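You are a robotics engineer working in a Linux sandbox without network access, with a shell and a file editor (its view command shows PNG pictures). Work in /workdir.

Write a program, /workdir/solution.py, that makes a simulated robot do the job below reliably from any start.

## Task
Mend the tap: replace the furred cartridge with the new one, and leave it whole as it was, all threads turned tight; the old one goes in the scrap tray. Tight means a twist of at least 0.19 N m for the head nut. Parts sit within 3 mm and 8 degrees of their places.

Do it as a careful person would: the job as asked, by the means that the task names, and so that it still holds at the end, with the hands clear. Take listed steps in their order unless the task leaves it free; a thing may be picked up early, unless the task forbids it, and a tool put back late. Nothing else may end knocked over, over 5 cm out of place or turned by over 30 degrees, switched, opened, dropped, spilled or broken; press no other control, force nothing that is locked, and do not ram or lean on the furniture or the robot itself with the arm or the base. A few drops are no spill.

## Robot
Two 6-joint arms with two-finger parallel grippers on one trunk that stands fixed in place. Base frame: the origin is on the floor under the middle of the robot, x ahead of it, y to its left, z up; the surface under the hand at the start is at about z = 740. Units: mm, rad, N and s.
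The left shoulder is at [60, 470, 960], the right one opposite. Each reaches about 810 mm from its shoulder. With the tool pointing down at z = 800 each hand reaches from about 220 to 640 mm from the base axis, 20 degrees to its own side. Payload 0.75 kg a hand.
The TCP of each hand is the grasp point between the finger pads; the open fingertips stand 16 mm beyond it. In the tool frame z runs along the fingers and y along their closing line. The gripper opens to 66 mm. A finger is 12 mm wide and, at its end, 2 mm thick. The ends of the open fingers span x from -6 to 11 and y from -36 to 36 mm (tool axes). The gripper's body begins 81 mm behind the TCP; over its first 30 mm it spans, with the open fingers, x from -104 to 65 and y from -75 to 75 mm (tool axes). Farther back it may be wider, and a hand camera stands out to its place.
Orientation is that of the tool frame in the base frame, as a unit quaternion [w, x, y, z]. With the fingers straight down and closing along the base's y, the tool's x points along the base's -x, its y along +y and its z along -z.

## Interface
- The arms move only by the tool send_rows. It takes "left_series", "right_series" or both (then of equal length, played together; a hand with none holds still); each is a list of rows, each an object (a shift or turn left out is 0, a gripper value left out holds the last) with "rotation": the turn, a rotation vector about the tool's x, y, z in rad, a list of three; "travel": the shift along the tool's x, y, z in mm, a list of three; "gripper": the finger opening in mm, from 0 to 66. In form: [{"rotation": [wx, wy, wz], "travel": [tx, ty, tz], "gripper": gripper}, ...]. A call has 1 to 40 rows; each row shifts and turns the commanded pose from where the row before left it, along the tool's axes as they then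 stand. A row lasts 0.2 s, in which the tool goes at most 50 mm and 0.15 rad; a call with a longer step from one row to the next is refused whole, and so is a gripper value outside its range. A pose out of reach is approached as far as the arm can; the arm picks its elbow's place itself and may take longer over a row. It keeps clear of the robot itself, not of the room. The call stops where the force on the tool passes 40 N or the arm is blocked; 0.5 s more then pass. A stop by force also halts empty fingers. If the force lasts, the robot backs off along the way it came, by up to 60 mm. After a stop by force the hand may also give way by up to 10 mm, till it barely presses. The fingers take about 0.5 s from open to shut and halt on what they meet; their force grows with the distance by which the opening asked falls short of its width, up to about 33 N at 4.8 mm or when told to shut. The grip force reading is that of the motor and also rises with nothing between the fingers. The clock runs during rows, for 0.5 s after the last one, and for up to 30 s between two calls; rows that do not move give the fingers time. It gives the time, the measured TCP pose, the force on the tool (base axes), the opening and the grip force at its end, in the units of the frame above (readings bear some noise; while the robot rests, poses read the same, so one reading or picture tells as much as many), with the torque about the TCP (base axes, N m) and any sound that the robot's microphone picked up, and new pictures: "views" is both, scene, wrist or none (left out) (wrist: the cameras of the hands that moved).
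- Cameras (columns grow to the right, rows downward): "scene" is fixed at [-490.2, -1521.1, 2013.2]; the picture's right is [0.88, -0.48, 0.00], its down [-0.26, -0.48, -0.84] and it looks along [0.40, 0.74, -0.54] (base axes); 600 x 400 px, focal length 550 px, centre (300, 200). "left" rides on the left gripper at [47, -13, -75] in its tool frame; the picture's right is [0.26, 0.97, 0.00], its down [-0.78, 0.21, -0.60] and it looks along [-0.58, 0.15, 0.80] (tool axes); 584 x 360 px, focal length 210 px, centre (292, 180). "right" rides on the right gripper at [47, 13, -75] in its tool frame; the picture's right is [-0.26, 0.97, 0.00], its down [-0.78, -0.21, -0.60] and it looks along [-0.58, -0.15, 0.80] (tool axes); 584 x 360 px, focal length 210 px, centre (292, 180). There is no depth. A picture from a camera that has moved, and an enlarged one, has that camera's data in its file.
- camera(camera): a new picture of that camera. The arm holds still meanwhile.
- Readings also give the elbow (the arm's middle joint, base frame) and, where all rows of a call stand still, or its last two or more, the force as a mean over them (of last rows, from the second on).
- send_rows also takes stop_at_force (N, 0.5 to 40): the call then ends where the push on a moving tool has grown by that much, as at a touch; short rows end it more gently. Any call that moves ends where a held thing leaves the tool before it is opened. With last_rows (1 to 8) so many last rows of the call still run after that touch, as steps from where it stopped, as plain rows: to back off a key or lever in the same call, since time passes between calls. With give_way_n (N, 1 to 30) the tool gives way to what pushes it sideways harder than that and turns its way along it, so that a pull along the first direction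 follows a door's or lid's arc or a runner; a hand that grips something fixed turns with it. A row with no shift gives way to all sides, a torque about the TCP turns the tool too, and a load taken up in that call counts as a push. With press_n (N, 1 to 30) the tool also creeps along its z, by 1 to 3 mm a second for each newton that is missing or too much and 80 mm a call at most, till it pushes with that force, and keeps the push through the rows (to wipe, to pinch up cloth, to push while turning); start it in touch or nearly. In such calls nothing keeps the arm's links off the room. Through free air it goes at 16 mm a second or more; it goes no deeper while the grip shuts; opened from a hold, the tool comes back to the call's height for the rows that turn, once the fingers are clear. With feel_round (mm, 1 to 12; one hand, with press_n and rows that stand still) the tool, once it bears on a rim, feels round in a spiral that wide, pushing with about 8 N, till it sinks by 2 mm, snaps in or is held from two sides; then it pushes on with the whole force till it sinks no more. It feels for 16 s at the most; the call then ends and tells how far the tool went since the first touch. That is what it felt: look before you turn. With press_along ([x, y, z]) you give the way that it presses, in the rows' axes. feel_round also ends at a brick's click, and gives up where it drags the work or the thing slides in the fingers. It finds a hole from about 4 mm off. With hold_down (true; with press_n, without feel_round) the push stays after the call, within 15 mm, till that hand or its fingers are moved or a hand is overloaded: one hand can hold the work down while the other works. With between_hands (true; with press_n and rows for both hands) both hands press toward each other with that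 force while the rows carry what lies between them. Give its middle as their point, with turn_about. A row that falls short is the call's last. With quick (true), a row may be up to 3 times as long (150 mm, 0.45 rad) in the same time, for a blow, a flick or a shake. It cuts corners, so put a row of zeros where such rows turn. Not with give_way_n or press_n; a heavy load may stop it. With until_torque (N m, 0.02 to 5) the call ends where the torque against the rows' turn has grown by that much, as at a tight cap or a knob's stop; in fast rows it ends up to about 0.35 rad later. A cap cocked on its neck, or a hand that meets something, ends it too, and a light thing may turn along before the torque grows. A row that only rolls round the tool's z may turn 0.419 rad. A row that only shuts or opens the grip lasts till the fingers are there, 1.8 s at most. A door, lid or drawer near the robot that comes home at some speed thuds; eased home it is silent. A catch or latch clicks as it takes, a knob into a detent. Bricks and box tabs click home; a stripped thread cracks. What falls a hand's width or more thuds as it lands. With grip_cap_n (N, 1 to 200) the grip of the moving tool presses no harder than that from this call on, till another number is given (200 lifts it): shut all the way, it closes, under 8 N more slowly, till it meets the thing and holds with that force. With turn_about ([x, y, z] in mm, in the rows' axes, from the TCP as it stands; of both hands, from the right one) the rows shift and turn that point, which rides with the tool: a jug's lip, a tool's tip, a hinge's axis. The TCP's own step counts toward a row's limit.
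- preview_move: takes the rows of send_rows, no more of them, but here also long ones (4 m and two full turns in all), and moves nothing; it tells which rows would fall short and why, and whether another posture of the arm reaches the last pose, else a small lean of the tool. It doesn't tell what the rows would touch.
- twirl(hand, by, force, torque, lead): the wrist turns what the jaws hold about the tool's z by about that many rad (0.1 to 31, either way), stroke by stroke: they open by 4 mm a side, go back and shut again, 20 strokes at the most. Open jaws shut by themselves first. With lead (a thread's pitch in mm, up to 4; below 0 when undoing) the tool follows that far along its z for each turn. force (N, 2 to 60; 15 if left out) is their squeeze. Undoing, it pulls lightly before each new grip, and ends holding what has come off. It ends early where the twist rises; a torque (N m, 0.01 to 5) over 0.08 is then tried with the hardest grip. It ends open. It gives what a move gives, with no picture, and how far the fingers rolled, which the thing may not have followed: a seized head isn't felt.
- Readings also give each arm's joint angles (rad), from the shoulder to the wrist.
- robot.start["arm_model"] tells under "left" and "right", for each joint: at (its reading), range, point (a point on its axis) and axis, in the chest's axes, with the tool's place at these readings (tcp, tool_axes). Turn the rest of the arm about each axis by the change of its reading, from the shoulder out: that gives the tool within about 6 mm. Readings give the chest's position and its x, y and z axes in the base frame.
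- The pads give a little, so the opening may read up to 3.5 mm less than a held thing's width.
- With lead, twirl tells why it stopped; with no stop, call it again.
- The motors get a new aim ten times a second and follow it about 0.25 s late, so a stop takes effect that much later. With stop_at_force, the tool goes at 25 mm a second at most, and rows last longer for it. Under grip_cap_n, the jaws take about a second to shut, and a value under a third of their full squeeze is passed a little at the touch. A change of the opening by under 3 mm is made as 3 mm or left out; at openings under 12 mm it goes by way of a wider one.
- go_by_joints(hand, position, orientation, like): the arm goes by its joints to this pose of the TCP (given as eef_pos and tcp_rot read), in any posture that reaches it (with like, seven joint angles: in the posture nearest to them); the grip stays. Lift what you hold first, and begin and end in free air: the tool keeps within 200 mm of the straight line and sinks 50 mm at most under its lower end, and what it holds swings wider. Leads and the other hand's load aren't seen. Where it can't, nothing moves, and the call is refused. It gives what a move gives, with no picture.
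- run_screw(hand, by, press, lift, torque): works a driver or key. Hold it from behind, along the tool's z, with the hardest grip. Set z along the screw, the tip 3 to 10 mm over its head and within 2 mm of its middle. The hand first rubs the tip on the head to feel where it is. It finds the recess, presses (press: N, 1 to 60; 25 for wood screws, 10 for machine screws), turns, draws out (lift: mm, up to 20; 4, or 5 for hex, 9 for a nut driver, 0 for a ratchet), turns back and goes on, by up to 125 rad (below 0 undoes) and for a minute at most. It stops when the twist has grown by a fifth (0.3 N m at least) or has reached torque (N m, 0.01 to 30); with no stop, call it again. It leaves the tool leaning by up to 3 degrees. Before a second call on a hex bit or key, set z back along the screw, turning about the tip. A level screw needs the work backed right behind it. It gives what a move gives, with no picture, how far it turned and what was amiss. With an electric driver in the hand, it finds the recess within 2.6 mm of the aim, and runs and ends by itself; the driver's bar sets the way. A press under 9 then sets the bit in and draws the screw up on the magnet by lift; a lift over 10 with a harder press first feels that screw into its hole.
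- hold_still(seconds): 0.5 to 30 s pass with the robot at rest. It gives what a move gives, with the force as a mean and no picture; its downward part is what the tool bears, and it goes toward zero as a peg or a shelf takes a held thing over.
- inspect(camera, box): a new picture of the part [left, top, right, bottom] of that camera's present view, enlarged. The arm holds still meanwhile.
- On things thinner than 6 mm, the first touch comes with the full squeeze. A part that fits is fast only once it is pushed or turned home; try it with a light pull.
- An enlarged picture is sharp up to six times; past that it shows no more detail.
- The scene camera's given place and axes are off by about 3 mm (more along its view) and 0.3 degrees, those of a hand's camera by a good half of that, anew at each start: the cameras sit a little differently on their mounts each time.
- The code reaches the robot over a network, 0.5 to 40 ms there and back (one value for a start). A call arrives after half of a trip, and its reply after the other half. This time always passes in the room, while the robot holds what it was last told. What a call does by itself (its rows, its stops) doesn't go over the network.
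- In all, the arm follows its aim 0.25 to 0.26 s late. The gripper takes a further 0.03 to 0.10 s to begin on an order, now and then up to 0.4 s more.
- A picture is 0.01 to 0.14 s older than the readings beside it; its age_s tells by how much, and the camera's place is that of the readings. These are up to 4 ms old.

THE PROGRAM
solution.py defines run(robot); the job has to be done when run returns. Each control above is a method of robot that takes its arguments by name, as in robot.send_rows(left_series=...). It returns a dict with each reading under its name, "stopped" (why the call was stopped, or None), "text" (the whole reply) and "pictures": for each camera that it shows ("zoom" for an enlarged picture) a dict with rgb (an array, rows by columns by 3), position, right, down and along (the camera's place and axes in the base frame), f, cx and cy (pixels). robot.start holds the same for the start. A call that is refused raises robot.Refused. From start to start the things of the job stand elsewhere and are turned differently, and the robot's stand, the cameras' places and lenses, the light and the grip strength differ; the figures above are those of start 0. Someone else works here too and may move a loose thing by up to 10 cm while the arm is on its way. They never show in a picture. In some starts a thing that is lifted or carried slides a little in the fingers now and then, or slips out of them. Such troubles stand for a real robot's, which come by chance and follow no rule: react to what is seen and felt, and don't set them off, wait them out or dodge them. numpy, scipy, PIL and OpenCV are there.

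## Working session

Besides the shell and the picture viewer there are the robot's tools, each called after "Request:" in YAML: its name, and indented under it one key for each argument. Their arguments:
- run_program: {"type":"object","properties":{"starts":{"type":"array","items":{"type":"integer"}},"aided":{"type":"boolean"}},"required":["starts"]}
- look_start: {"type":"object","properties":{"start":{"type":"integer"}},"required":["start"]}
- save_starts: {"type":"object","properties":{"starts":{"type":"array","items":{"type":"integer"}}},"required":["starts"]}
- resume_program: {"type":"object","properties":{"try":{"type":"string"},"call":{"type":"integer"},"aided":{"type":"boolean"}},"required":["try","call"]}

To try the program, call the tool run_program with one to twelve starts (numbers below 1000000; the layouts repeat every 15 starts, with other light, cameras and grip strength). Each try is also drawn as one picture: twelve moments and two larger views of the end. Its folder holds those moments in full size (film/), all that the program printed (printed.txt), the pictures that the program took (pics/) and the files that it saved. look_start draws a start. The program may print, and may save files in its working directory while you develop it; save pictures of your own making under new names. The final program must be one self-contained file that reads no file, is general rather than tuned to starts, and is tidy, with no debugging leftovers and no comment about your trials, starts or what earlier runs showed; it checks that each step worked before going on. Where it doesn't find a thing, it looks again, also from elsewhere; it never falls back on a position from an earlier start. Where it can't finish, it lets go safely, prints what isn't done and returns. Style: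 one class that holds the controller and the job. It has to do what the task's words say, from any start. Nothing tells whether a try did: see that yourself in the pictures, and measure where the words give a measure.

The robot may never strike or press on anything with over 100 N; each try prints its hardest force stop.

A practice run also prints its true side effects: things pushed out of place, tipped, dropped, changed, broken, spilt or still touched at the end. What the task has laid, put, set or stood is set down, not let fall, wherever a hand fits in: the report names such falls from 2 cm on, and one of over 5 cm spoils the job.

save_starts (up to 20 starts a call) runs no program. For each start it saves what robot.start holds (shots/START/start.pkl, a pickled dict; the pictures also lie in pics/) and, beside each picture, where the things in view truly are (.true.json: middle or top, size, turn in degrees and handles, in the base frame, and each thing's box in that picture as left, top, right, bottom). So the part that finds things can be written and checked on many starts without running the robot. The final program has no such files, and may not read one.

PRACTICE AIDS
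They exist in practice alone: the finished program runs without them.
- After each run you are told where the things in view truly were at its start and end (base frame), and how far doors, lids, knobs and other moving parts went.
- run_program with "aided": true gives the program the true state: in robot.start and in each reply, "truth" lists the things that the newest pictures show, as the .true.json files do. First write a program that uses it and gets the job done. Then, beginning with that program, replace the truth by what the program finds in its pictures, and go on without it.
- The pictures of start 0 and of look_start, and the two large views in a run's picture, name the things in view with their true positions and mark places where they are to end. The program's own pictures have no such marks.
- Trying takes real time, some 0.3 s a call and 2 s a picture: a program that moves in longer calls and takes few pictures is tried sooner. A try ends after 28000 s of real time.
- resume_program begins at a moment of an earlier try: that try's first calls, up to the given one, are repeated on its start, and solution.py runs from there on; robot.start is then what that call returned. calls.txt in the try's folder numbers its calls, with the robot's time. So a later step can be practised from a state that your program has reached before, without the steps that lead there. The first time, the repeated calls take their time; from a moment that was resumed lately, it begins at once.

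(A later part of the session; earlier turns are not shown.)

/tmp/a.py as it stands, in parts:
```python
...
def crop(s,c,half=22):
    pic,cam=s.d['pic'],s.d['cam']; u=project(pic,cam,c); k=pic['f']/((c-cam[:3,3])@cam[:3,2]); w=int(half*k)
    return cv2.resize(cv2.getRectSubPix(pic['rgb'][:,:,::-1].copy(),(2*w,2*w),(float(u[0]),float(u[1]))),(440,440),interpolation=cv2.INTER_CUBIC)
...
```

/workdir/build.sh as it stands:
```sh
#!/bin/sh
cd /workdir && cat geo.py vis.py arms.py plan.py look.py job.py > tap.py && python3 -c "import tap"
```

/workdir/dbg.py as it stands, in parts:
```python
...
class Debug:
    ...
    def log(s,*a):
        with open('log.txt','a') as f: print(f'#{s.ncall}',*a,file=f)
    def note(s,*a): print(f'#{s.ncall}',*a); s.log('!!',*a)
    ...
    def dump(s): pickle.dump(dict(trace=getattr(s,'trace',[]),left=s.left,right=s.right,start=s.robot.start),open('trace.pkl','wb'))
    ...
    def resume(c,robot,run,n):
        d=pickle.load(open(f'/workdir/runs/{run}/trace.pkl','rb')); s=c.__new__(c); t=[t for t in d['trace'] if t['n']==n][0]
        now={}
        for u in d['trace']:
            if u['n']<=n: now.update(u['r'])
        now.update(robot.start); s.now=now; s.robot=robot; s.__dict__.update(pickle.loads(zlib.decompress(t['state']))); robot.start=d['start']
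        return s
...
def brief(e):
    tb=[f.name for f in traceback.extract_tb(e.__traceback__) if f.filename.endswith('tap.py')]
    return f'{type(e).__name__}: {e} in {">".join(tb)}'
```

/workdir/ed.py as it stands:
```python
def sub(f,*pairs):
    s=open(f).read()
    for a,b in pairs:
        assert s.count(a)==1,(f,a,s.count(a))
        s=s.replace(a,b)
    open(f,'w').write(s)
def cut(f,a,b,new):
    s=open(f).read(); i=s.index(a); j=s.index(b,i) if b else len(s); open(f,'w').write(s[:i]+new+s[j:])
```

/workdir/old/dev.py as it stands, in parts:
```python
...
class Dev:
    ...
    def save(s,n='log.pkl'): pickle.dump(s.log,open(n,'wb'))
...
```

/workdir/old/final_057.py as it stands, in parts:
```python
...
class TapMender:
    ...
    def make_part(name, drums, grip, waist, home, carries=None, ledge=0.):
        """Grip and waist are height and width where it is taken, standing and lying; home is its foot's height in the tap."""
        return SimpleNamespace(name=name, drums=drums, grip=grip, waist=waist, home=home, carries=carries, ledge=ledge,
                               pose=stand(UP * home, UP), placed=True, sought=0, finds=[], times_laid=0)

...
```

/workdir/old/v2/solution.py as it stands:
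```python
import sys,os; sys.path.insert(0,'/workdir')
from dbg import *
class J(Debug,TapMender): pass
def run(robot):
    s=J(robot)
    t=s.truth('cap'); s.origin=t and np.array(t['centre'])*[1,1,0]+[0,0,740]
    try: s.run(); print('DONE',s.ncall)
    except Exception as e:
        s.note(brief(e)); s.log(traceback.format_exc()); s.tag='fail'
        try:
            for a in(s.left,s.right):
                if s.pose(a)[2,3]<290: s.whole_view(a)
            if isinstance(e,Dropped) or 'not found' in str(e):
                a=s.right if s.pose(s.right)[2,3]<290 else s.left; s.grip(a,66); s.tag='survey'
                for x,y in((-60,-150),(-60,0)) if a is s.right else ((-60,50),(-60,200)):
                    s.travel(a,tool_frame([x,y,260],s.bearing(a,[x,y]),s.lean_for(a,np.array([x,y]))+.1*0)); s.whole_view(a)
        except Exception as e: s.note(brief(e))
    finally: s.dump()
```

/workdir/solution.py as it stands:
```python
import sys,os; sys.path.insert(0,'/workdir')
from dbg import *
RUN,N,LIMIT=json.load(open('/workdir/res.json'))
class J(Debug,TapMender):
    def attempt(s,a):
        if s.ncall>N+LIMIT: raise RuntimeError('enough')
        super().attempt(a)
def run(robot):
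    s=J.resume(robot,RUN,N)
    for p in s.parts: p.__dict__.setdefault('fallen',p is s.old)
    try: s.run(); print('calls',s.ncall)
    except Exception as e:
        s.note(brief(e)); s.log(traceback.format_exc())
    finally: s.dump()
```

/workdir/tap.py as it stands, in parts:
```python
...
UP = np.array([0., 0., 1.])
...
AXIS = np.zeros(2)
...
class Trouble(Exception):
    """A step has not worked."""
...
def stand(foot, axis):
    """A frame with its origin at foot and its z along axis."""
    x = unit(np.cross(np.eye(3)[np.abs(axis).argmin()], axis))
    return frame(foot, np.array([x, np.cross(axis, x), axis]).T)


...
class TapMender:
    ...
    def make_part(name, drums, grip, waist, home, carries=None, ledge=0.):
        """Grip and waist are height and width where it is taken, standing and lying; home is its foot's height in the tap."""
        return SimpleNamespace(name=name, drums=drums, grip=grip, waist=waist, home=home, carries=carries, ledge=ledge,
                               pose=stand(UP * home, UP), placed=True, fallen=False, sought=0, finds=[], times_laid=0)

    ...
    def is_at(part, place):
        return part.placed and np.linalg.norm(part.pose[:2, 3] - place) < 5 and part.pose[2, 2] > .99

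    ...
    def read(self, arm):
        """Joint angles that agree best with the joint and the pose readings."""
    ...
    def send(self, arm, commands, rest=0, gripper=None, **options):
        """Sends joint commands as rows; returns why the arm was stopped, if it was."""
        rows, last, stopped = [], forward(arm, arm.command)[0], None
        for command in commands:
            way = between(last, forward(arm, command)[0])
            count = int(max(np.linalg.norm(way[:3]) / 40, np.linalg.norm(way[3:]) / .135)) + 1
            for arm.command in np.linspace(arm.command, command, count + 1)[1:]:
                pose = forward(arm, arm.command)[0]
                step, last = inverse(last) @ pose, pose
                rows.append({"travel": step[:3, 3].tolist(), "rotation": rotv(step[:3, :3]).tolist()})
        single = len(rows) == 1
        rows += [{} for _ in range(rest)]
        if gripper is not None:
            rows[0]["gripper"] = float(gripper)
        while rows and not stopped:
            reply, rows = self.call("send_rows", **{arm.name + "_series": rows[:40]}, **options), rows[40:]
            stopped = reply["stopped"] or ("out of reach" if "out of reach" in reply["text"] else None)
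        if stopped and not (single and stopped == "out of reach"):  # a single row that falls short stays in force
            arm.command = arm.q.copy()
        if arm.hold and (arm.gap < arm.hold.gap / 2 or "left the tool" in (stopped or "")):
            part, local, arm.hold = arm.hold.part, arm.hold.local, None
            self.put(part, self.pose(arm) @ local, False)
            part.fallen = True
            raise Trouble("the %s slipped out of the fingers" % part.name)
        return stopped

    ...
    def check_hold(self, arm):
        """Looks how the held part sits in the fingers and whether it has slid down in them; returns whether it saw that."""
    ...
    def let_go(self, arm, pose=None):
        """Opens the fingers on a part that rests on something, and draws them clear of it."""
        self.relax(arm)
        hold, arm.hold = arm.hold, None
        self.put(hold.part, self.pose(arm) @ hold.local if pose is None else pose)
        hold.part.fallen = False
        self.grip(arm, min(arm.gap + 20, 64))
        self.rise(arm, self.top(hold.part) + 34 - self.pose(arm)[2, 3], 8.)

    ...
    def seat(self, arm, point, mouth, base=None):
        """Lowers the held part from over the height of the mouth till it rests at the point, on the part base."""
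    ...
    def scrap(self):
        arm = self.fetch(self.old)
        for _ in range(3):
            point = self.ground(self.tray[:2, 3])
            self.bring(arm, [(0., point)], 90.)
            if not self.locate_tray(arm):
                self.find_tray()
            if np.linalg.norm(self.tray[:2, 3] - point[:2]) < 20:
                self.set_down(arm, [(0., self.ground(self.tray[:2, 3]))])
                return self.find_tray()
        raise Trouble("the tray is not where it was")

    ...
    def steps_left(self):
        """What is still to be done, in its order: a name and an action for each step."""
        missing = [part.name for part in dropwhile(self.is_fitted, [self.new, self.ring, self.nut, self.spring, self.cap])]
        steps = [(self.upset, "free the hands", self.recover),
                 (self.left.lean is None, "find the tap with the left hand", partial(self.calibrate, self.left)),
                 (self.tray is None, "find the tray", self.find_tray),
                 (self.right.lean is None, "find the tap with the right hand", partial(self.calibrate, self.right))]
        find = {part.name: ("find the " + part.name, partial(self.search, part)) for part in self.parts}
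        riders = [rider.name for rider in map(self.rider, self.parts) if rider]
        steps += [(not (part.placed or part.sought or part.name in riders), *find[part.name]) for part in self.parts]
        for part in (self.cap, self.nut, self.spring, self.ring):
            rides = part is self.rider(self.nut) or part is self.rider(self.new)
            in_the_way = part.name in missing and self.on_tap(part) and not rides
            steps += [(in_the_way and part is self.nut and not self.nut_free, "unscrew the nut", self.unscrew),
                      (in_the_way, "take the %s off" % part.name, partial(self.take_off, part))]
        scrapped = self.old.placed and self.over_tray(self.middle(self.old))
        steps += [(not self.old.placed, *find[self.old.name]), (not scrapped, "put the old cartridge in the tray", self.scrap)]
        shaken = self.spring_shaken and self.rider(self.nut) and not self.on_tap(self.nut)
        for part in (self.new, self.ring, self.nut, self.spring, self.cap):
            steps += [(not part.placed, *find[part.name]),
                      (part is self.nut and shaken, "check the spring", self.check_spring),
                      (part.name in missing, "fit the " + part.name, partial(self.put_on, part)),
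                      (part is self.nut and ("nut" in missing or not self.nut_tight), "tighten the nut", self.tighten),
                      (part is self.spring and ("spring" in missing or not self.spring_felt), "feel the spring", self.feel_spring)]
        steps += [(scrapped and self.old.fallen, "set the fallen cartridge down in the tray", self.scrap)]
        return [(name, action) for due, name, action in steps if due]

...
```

Request:
resume_program:
  try: "062_start407"
  call: 516
  aided: true

```text
start 407: the program ran to its end; ended at 894 s after 107 calls; force stops 0; side effects: tp old was dropped, not set down; picture: runs/063_start407/film.png
truly, at the start (base frame, mm): new cartridge middle [446.0, -125.0, 789.0], turned -90.0 degrees; head nut middle [396.0, 10.0, 871.0], turned -90.0 degrees; push cap middle [396.0, 10.0, 904.0], turned -90.0 degrees; scrap top [358.0, 209.0, 744.0], turned -87.0 degrees; scrap tray middle [358.0, 209.0, 755.0], turned -87.0 degrees; leaflet middle [624.0, 89.0, 873.0], turned -86.0 degrees; blue connector middle [398.0, -374.0, 748.0], turned -90.0 degrees; blue tube middle [270.0, -410.0, 743.0]
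truly, at the end (base frame, mm): head nut middle [396.0, 10.0, 871.0], turned -97.0 degrees; push cap middle [396.0, 10.0, 904.0], turned -90.0 degrees; furred cartridge middle [386.0, 230.0, 760.0], turned -143.0 degrees; scrap top [380.0, 235.0, 744.0], turned -86.0 degrees; blue tube middle [270.0, -410.0, 743.0]; scrap tray middle [380.0, 235.0, 755.0], turned -86.0 degrees; blue connector middle [398.0, -374.0, 748.0], turned -90.0 degrees; blue connector middle [398.0, -446.0, 748.0], turned -90.0 degrees; pink connector middle [398.0, -504.0, 748.0], turned -90.0 degrees
#547 old cartridge had to be moved into the open | scrap>fetch>take>drag_clear>push
#568 FOUND old [-31. 238.  19.] [ 1. 10.  1.] (array([-32., 238.,  21.]), 84)
#590 held_old r=0.63 step=[-5.8  0.4 -6.7] [ 0. 11.  2.] at [-33. 234.  96.] ax [ 1. 10. -1.]
The tap is mended.
calls 623
```

```bash
cd /workdir && cat > e_new.py <<'EOF'
from ed import sub
sub('arms.py',
('placed=True, fallen=False, sought=0, finds=[], times_laid=0)','placed=True, sought=0, finds=[], times_laid=0)'),
('''            part.fallen = True
''',''))
sub('job.py',
('''        hold.part.fallen = False
''',''),
('''        steps += [(scrapped and self.old.fallen, "set the fallen cartridge down in the tray", self.scrap)]
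''',''),
('''        arm = self.fetch(self.old)
        for _ in range(3):
''','''        in_tap, arm = self.is_at(self.old, AXIS), self.fetch(self.old)
        if in_tap and arm.hold.slide > 20:  # hanging by its tip it would fall on the way, so it goes back for a new grip
            self.seat(arm, UP * self.old.home, 120.)
            self.let_go(arm, stand(UP * self.old.home, UP))
            raise Trouble("the old cartridge has slid in the fingers")
        for _ in range(3):
'''))
EOF
python3 e_new.py && ./build.sh && diff old/final_057.py tap.py; cat > sol_res2.py <<'EOF'
import sys,os; sys.path.insert(0,'/workdir')
from dbg import *
class J(Debug,TapMender):
    first=True
    def attempt(s,a):
        if s.ncall>249+60 and not s.upset: raise RuntimeError('enough')
        super().attempt(a)
    def fetch(s,part):
        if s.first:
            s.first=False; part.placed=False; s.check_hold(s.left); return s.left
        return super().fetch(part)
def run(robot):
    s=J.resume(robot,'062_start407',248); s.old.placed=True
    try: s.run(); print('calls',s.ncall)
    except Exception as e:
        s.note(brief(e)); s.log(traceback.format_exc())
    finally: s.dump()
EOF
cp sol_res2.py solution.py
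```

```text
546c546,547
<         self.nut_free, self.nut_tight, self.cap_fast, self.spring_felt = False, True, True, False
---
>         self.nut_free, self.nut_tight, self.cap_fast = False, True, True
>         self.spring_shaken, self.spring_felt = False, False
1280a1282
>         self.spring_shaken |= part is self.nut
1336a1339,1341
>         self.note_hold(arm, part)
> 
>     def note_hold(self, arm, part):
1627c1632,1636
<         arm = self.fetch(self.old)
---
>         in_tap, arm = self.is_at(self.old, AXIS), self.fetch(self.old)
>         if in_tap and arm.hold.slide > 20:  # hanging by its tip it would fall on the way, so it goes back for a new grip
>             self.seat(arm, UP * self.old.home, 120.)
>             self.let_go(arm, stand(UP * self.old.home, UP))
>             raise Trouble("the old cartridge has slid in the fingers")
1655,1657c1664,1665
<     def feel_spring(self):
<         """Pinches the stem above the nut, to feel whether the spring stands round it."""
<         arm = self.right
---
>     def pinch_spring(self, arm, choice, tallest):
>         """Shuts the fingers just above the nut's collar; returns by how much what they meet is wider than the spring."""
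1659,1661c1667,1668
<         grip = self.grip_pose(self.spring, *self.easiest(*self.grips(arm, self.spring)))
<         self.travel(arm, self.before(self.new, grip), 15.)
<         self.grip(arm, 44)
---
>         self.travel(arm, self.before(tallest, self.grip_pose(self.spring, *choice)), 15.)
>         self.grip(arm, 50)
1663c1670
<         self.move(arm, nudged(grip, UP), 8., 1.)
---
>         self.move(arm, self.grip_pose(self.spring, *choice), 8., 1.)
1666,1667c1673,1676
<         self.spring_felt = abs(arm.gap - self.spring.grip[1]) < 3
<         self.grip(arm, 44)
---
>         return arm.gap - self.spring.grip[1]
> 
>     def leave_spring(self, arm, felt):
>         self.grip(arm, 50)
1669c1678
<         if not self.spring_felt:
---
>         if not felt:
1671c1680,1704
<             raise Trouble("the spring is not on the stem")
---
>             raise Trouble("the spring is not on the nut")
> 
>     def check_spring(self):
>         """Pinches the spring from two sides in turn. One that leans in the nut is taken out, or the stem would throw it out."""
>         arm, self.spring_shaken = self.nearer(self.middle(self.nut)), False
>         self.visit(arm, self.nut)
>         options, effort = self.grips(arm, self.spring)
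>         sides, leans = options, False
>         for tries in range(4):
>             choice = self.rank(sides, effort, 60.)[1]
>             if choice is None or not self.rider(self.nut) or tries > 1 and not leans:
>                 return
>             excess = self.pinch_spring(arm, choice, self.nut)
>             if leans and abs(excess) < 3:
>                 self.note_hold(arm, self.spring)
>                 self.rise(arm, 80)
>                 return self.set_aside(arm, blind=True)
>             self.leave_spring(arm, excess > -12)
>             leans |= excess > 3
>             sides = [(cost, other) for cost, other in options if abs(np.cos(other[0] - choice[0])) < .3]
> 
>     def feel_spring(self):
>         """Pinches the stem above the nut, to feel whether the spring stands round it."""
>         self.spring_felt = abs(self.pinch_spring(self.right, self.easiest(*self.grips(self.right, self.spring)), self.new)) < 3
>         self.leave_spring(self.right, self.spring_felt)
1710a1744
>         shaken = self.spring_shaken and self.rider(self.nut) and not self.on_tap(self.nut)
1712a1747
>                       (part is self.nut and shaken, "check the spring", self.check_spring),
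```

Request:
resume_program:
  try: "062_start407"
  call: 248
  aided: true

```text
start 407: the program ran to its end; ended at 427 s after 76 calls; force stops 0; side effects: none; picture: runs/064_start407/film.png
truly, at the start (base frame, mm): new cartridge middle [446.0, -125.0, 789.0], turned -90.0 degrees; head nut middle [396.0, 10.0, 871.0], turned -90.0 degrees; push cap middle [396.0, 10.0, 904.0], turned -90.0 degrees; scrap top [358.0, 209.0, 744.0], turned -87.0 degrees; scrap tray middle [358.0, 209.0, 755.0], turned -87.0 degrees; leaflet middle [624.0, 89.0, 873.0], turned -86.0 degrees; blue connector middle [398.0, -374.0, 748.0], turned -90.0 degrees; blue tube middle [270.0, -410.0, 743.0]
truly, at the end (base frame, mm): new cartridge middle [447.0, -124.0, 789.0], turned -90.0 degrees; thrust ring middle [447.0, -124.0, 795.0], turned -102.0 degrees; return spring middle [330.0, -200.0, 786.0], turned -40.0 degrees; head nut middle [330.0, -201.0, 761.0], turned -40.0 degrees; push cap middle [330.0, -122.0, 758.0], turned -94.0 degrees; furred cartridge middle [355.0, 205.0, 789.0], turned -57.0 degrees; scrap top [358.0, 209.0, 744.0], turned -87.0 degrees; scrap tray middle [358.0, 209.0, 755.0], turned -87.0 degrees; blue tube middle [270.0, -410.0, 743.0]; blue connector middle [398.0, -374.0, 748.0], turned -90.0 degrees; blue connector middle [398.0, -446.0, 748.0], turned -90.0 degrees; leaflet middle [624.0, 89.0, 873.0], turned -86.0 degrees; pink connector middle [398.0, -504.0, 748.0], turned -90.0 degrees
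#249 slide old 28
#286 old cartridge has slid in the fingers | scrap
#324 RuntimeError: enough in run
```

```bash
cd /workdir && ./build.sh && cp tap.py solution.py && cp tap.py old/final_065.py && python3 -m pyflakes solution.py 2>&1 | head; python3 -c "import ast;ast.parse(open('solution.py').read());print('ok')"; awk 'length>132' solution.py | wc -l; grep -n "truth\|pickle\|open(" solution.py | head; rm -rf runs/06[2-4]*/pics
```

```text
python3.13: No module named pyflakes
ok
1
```

Request:
run_program:
  starts: [603,604,605,606,607,608,609,610,611,612,613,614]

```text
start 603: the program ran to its end; ended at 715 s after 522 calls; force stops 0; side effects: none; picture: runs/065_start603/film.png
truly, at the start (base frame, mm): new cartridge middle [446.0, -125.0, 789.0], turned -90.0 degrees; head nut middle [396.0, 10.0, 871.0], turned -90.0 degrees; push cap middle [396.0, 10.0, 904.0], turned -90.0 degrees; scrap top [345.0, 162.0, 744.0], turned -90.0 degrees; scrap tray middle [345.0, 162.0, 755.0], turned -90.0 degrees; blue connector middle [398.0, -374.0, 748.0], turned -90.0 degrees; blue tube middle [270.0, -410.0, 743.0]; blue connector middle [398.0, -446.0, 748.0], turned -90.0 degrees; leaflet middle [661.0, 43.0, 873.0], turned -102.0 degrees
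truly, at the end (base frame, mm): head nut middle [396.0, 10.0, 871.0], turned -90.0 degrees; push cap middle [396.0, 10.0, 904.0], turned -90.0 degrees; furred cartridge middle [343.0, 161.0, 789.0], turned -83.0 degrees; scrap top [346.0, 162.0, 744.0], turned -90.0 degrees; blue tube middle [270.0, -410.0, 743.0]; blue connector middle [398.0, -374.0, 748.0], turned -90.0 degrees; scrap tray middle [346.0, 162.0, 755.0], turned -90.0 degrees; blue connector middle [398.0, -446.0, 748.0], turned -90.0 degrees; pink connector middle [398.0, -504.0, 748.0], turned -90.0 degrees
The tap is mended.

start 604: the program ran to its end; ended at 680 s after 500 calls; force stops 0; side effects: none; picture: runs/065_start604/film.png
truly, at the start (base frame, mm): new cartridge middle [446.0, -175.0, 789.0], turned -90.0 degrees; head nut middle [396.0, -40.0, 871.0], turned -90.0 degrees; push cap middle [396.0, -40.0, 904.0], turned -90.0 degrees; scrap top [414.0, 162.0, 744.0], turned -109.0 degrees; scrap tray middle [414.0, 162.0, 755.0], turned -109.0 degrees
truly, at the end (base frame, mm): head nut middle [396.0, -40.0, 871.0], turned -125.0 degrees; push cap middle [396.0, -40.0, 904.0], turned -92.0 degrees; furred cartridge middle [415.0, 161.0, 789.0], turned -75.0 degrees; scrap top [414.0, 162.0, 744.0], turned -109.0 degrees; blue tube middle [270.0, -460.0, 743.0]; blue connector middle [398.0, -424.0, 748.0], turned -90.0 degrees; scrap tray middle [414.0, 162.0, 755.0], turned -109.0 degrees; blue connector middle [398.0, -496.0, 748.0], turned -90.0 degrees; pink connector middle [398.0, -554.0, 748.0], turned -90.0 degrees
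The tap is mended.

start 605: the program ran to its end; ended at 714 s after 557 calls; force stops 0; side effects: none; picture: runs/065_start605/film.png
truly, at the start (base frame, mm): new cartridge middle [446.0, -175.0, 789.0], turned -90.0 degrees; head nut middle [396.0, -40.0, 871.0], turned -90.0 degrees; push cap middle [396.0, -40.0, 904.0], turned -90.0 degrees; scrap top [377.0, 161.0, 744.0], turned -114.0 degrees; scrap tray middle [377.0, 161.0, 755.0], turned -114.0 degrees
truly, at the end (base frame, mm): head nut middle [396.0, -40.0, 871.0], turned -35.0 degrees; push cap middle [396.0, -40.0, 904.0], turned -48.0 degrees; furred cartridge middle [376.0, 162.0, 789.0], turned -91.0 degrees; scrap top [377.0, 161.0, 744.0], turned -114.0 degrees; blue tube middle [270.0, -460.0, 743.0]; blue connector middle [398.0, -424.0, 748.0], turned -90.0 degrees; scrap tray middle [377.0, 161.0, 755.0], turned -114.0 degrees; blue connector middle [398.0, -496.0, 748.0], turned -90.0 degrees; pink connector middle [398.0, -554.0, 748.0], turned -90.0 degrees
The tap is mended.

start 606: the program ran to its end; ended at 703 s after 547 calls; force stops 0; side effects: none; picture: runs/065_start606/film.png
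truly, at the start (base frame, mm): new cartridge middle [496.0, -175.0, 789.0], turned -90.0 degrees; head nut middle [446.0, -40.0, 871.0], turned -90.0 degrees; push cap middle [446.0, -40.0, 904.0], turned -90.0 degrees; scrap top [481.0, 167.0, 744.0], turned -98.0 degrees; scrap tray middle [481.0, 167.0, 755.0], turned -98.0 degrees; blue connector middle [448.0, -424.0, 748.0], turned -90.0 degrees; blue tube middle [320.0, -460.0, 743.0]; leaflet middle [705.0, -52.0, 873.0], turned -89.0 degrees
truly, at the end (base frame, mm): head nut middle [446.0, -40.0, 871.0], turned -107.0 degrees; push cap middle [446.0, -40.0, 904.0], turned -95.0 degrees; furred cartridge middle [480.0, 168.0, 789.0], turned -102.0 degrees; scrap top [482.0, 166.0, 744.0], turned -98.0 degrees; blue tube middle [320.0, -460.0, 743.0]; blue connector middle [448.0, -424.0, 748.0], turned -90.0 degrees; blue connector middle [448.0, -496.0, 748.0], turned -90.0 degrees; scrap tray middle [482.0, 166.0, 755.0], turned -98.0 degrees; pink connector middle [448.0, -554.0, 748.0], turned -90.0 degrees
The tap is mended.

start 607: the program ran to its end; ended at 685 s after 516 calls; force stops 0; side effects: none; picture: runs/065_start607/film.png
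truly, at the start (base frame, mm): new cartridge middle [496.0, -225.0, 789.0], turned -90.0 degrees; head nut middle [446.0, -90.0, 871.0], turned -90.0 degrees; push cap middle [446.0, -90.0, 904.0], turned -90.0 degrees; scrap top [445.0, 129.0, 744.0], turned -94.0 degrees; scrap tray middle [445.0, 129.0, 755.0], turned -94.0 degrees
truly, at the end (base frame, mm): head nut middle [446.0, -90.0, 871.0], turned 16.0 degrees; push cap middle [446.0, -90.0, 904.0], turned -91.0 degrees; furred cartridge middle [448.0, 130.0, 789.0], turned -118.0 degrees; scrap top [445.0, 129.0, 744.0], turned -94.0 degrees; blue tube middle [320.0, -510.0, 743.0]; blue connector middle [448.0, -474.0, 748.0], turned -90.0 degrees; scrap tray middle [445.0, 129.0, 755.0], turned -94.0 degrees; blue connector middle [448.0, -546.0, 748.0], turned -90.0 degrees; pink connector middle [448.0, -604.0, 748.0], turned -90.0 degrees
The tap is mended.

start 608: the program ran to its end; ended at 919 s after 668 calls; force stops 0; side effects: none; picture: runs/065_start608/film.png
truly, at the start (base frame, mm): new cartridge middle [446.0, -225.0, 789.0], turned -90.0 degrees; head nut middle [396.0, -90.0, 871.0], turned -90.0 degrees; push cap middle [396.0, -90.0, 904.0], turned -90.0 degrees; scrap top [399.0, 80.0, 744.0], turned -96.0 degrees; scrap tray middle [399.0, 80.0, 755.0], turned -96.0 degrees; blue connector middle [398.0, -474.0, 748.0], turned -90.0 degrees; leaflet middle [600.0, -177.0, 873.0], turned -88.0 degrees; blue connector middle [398.0, -546.0, 748.0], turned -90.0 degrees; blue tube middle [270.0, -510.0, 743.0]; pink connector middle [398.0, -604.0, 748.0], turned -90.0 degrees
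truly, at the end (base frame, mm): head nut middle [396.0, -90.0, 871.0], turned 11.0 degrees; push cap middle [396.0, -90.0, 904.0], turned -94.0 degrees; furred cartridge middle [398.0, 80.0, 789.0], turned -110.0 degrees; scrap top [400.0, 80.0, 744.0], turned -96.0 degrees; blue tube middle [270.0, -510.0, 743.0]; blue connector middle [398.0, -474.0, 748.0], turned -90.0 degrees; blue connector middle [398.0, -546.0, 748.0], turned -90.0 degrees; scrap tray middle [400.0, 80.0, 755.0], turned -96.0 degrees; leaflet middle [600.0, -177.0, 873.0], turned -88.0 degrees; pink connector middle [398.0, -604.0, 748.0], turned -90.0 degrees
Trouble: the nut slipped out of the fingers.
Trouble: the spring is not on the nut.
The tap is mended.

start 609: the program ran to its end; ended at 704 s after 510 calls; force stops 0; side effects: none; picture: runs/065_start609/film.png
truly, at the start (base frame, mm): new cartridge middle [446.0, -75.0, 789.0], turned -90.0 degrees; head nut middle [396.0, 60.0, 871.0], turned -90.0 degrees; push cap middle [396.0, 60.0, 904.0], turned -90.0 degrees; scrap top [312.0, 262.0, 744.0], turned -90.0 degrees; scrap tray middle [312.0, 262.0, 755.0], turned -90.0 degrees; leaflet middle [617.0, 57.0, 873.0], turned -90.0 degrees; blue connector middle [398.0, -324.0, 748.0], turned -90.0 degrees; blue tube middle [270.0, -360.0, 743.0]; blue connector middle [398.0, -396.0, 748.0], turned -90.0 degrees
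truly, at the end (base frame, mm): head nut middle [396.0, 60.0, 871.0], turned -53.0 degrees; push cap middle [396.0, 60.0, 904.0], turned -89.0 degrees; furred cartridge middle [309.0, 263.0, 789.0], turned -79.0 degrees; scrap top [312.0, 262.0, 744.0], turned -90.0 degrees; blue tube middle [270.0, -360.0, 743.0]; scrap tray middle [312.0, 262.0, 755.0], turned -90.0 degrees; blue connector middle [398.0, -324.0, 748.0], turned -90.0 degrees; blue connector middle [398.0, -396.0, 748.0], turned -90.0 degrees; pink connector middle [398.0, -454.0, 748.0], turned -90.0 degrees
The tap is mended.

start 610: the program ran to its end; ended at 1060 s after 790 calls; force stops 0; side effects: none; picture: runs/065_start610/film.png
truly, at the start (base frame, mm): new cartridge middle [496.0, -225.0, 789.0], turned -90.0 degrees; head nut middle [446.0, -90.0, 871.0], turned -90.0 degrees; push cap middle [446.0, -90.0, 904.0], turned -90.0 degrees; scrap top [410.0, 117.0, 744.0], turned -112.0 degrees; scrap tray middle [410.0, 117.0, 755.0], turned -112.0 degrees
truly, at the end (base frame, mm): head nut middle [446.0, -90.0, 871.0], turned 63.0 degrees; push cap middle [446.0, -90.0, 904.0], turned -99.0 degrees; furred cartridge middle [408.0, 117.0, 789.0], turned -123.0 degrees; scrap top [410.0, 117.0, 744.0], turned -112.0 degrees; blue tube middle [320.0, -510.0, 743.0]; blue connector middle [448.0, -474.0, 748.0], turned -90.0 degrees; scrap tray middle [410.0, 117.0, 755.0], turned -112.0 degrees; blue connector middle [448.0, -546.0, 748.0], turned -90.0 degrees; pink connector middle [448.0, -604.0, 748.0], turned -90.0 degrees
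Trouble: the cap slipped out of the fingers.
Trouble: the nut slipped out of the fingers.
The tap is mended.

start 611: the program ran to its end; ended at 695 s after 514 calls; force stops 0; side effects: none; picture: runs/065_start611/film.png
truly, at the start (base frame, mm): new cartridge middle [446.0, -175.0, 789.0], turned -90.0 degrees; head nut middle [396.0, -40.0, 871.0], turned -90.0 degrees; push cap middle [396.0, -40.0, 904.0], turned -90.0 degrees; scrap top [349.0, 154.0, 744.0], turned -100.0 degrees; scrap tray middle [349.0, 154.0, 755.0], turned -100.0 degrees; leaflet middle [621.0, -119.0, 873.0], turned -99.0 degrees; blue connector middle [398.0, -424.0, 748.0], turned -90.0 degrees; blue tube middle [270.0, -460.0, 743.0]; blue connector middle [398.0, -496.0, 748.0], turned -90.0 degrees
truly, at the end (base frame, mm): return spring middle [396.0, -40.0, 896.0], turned -68.0 degrees; head nut middle [396.0, -40.0, 871.0], turned -69.0 degrees; push cap middle [396.0, -40.0, 904.0], turned -48.0 degrees; furred cartridge middle [348.0, 154.0, 789.0], turned -95.0 degrees; scrap top [350.0, 154.0, 744.0], turned -100.0 degrees; blue tube middle [270.0, -460.0, 743.0]; blue connector middle [398.0, -424.0, 748.0], turned -90.0 degrees; scrap tray middle [350.0, 154.0, 755.0], turned -100.0 degrees; blue connector middle [398.0, -496.0, 748.0], turned -90.0 degrees; pink connector middle [398.0, -554.0, 748.0], turned -90.0 degrees
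The tap is mended.

start 612: the program ran to its end; ended at 689 s after 519 calls; force stops 0; side effects: none; picture: runs/065_start612/film.png
truly, at the start (base frame, mm): new cartridge middle [496.0, -225.0, 789.0], turned -90.0 degrees; head nut middle [446.0, -90.0, 871.0], turned -90.0 degrees; push cap middle [446.0, -90.0, 904.0], turned -90.0 degrees; scrap top [498.0, 114.0, 744.0], turned -70.0 degrees; scrap tray middle [498.0, 114.0, 755.0], turned -70.0 degrees; blue connector middle [448.0, -474.0, 748.0], turned -90.0 degrees; blue tube middle [320.0, -510.0, 743.0]; leaflet middle [702.0, -87.0, 873.0], turned -88.0 degrees
truly, at the end (base frame, mm): head nut middle [446.0, -90.0, 871.0], turned -59.0 degrees; push cap middle [446.0, -90.0, 904.0], turned -94.0 degrees; furred cartridge middle [498.0, 118.0, 789.0], turned -117.0 degrees; scrap top [498.0, 114.0, 744.0], turned -70.0 degrees; blue tube middle [320.0, -510.0, 743.0]; blue connector middle [448.0, -474.0, 748.0], turned -90.0 degrees; blue connector middle [448.0, -546.0, 748.0], turned -90.0 degrees; scrap tray middle [498.0, 114.0, 755.0], turned -70.0 degrees; pink connector middle [448.0, -604.0, 748.0], turned -90.0 degrees
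The tap is mended.

start 613: the program ran to its end; ended at 675 s after 521 calls; force stops 0; side effects: none; picture: runs/065_start613/film.png
truly, at the start (base frame, mm): new cartridge middle [496.0, -175.0, 789.0], turned -90.0 degrees; head nut middle [446.0, -40.0, 871.0], turned -90.0 degrees; push cap middle [446.0, -40.0, 904.0], turned -90.0 degrees; scrap top [424.0, 118.0, 744.0], turned -88.0 degrees; scrap tray middle [424.0, 118.0, 755.0], turned -88.0 degrees
truly, at the end (base frame, mm): head nut middle [446.0, -40.0, 871.0], turned -86.0 degrees; push cap middle [446.0, -40.0, 904.0], turned -95.0 degrees; furred cartridge middle [422.0, 121.0, 789.0], turned -109.0 degrees; scrap top [424.0, 118.0, 744.0], turned -88.0 degrees; blue tube middle [320.0, -460.0, 743.0]; blue connector middle [448.0, -424.0, 748.0], turned -90.0 degrees; blue connector middle [448.0, -496.0, 748.0], turned -90.0 degrees; scrap tray middle [424.0, 118.0, 755.0], turned -88.0 degrees; pink connector middle [448.0, -554.0, 748.0], turned -90.0 degrees
The tap is mended.

start 614: the program ran to its end; ended at 676 s after 501 calls; force stops 0; side effects: none; picture: runs/065_start614/film.png
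truly, at the start (base frame, mm): new cartridge middle [496.0, -225.0, 789.0], turned -90.0 degrees; head nut middle [446.0, -90.0, 871.0], turned -90.0 degrees; push cap middle [446.0, -90.0, 904.0], turned -90.0 degrees; scrap top [388.0, 96.0, 744.0], turned -60.0 degrees; scrap tray middle [388.0, 96.0, 755.0], turned -60.0 degrees; leaflet middle [674.0, -120.0, 873.0], turned -91.0 degrees; blue connector middle [448.0, -474.0, 748.0], turned -90.0 degrees; blue tube middle [320.0, -510.0, 743.0]
truly, at the end (base frame, mm): head nut middle [446.0, -90.0, 872.0], turned -38.0 degrees; push cap middle [446.0, -90.0, 904.0], turned -91.0 degrees; furred cartridge middle [389.0, 97.0, 789.0], turned -126.0 degrees; scrap top [388.0, 96.0, 744.0], turned -60.0 degrees; blue tube middle [320.0, -510.0, 743.0]; blue connector middle [448.0, -474.0, 748.0], turned -90.0 degrees; scrap tray middle [388.0, 96.0, 755.0], turned -60.0 degrees; blue connector middle [448.0, -546.0, 748.0], turned -90.0 degrees
The tap is mended.
```

```bash
cd /workdir && python3 - <<'EOF'
import glob
from PIL import Image, ImageDraw
W=Image.new('RGB',(6*250,6*170))
for k,n in enumerate(range(603,615)):
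    z=sorted(glob.glob(f'runs/065_start{n}/pics/*_zoom.png'),key=lambda f:int(f.split('/')[-1].split('_')[0]))
    end=Image.open(f'runs/065_start{n}/film.png').convert('RGB').crop((120,720,520,992))
    for j,im in enumerate((Image.open(z[-7]).convert('RGB'),Image.open(z[-1]).convert('RGB'),end)):
        im=im.resize((250,170),Image.LANCZOS); d=ImageDraw.Draw(im); d.rectangle([0,0,30,12],fill=0); d.text((2,0),str(n),fill=(255,255,0))
        W.paste(im,(250*(3*(k%2)+j),170*(k//2)))
W.save('m1.png')
EOF
cmp solution.py tap.py && echo same; awk 'length>132' solution.py
```

```text
same
        barred = sum(any(np.linalg.norm(between(tool, pose) / np.repeat([50, .35], 3)) < 1 for tool in tools) for pose in arm.barred)
```

View /workdir/m1.png

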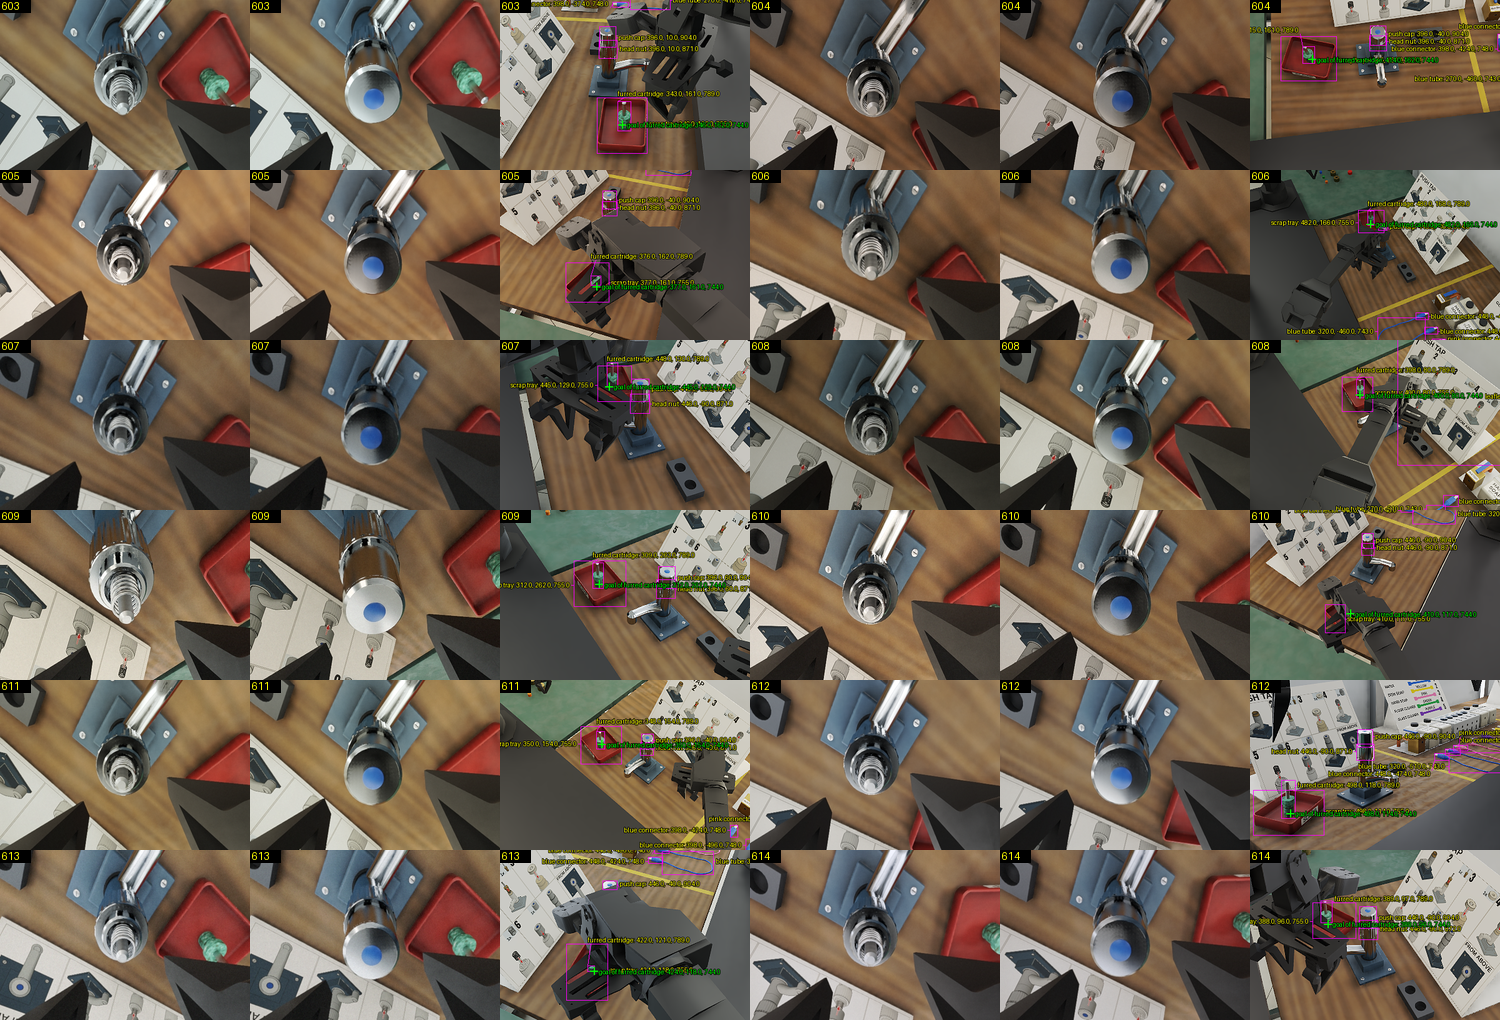

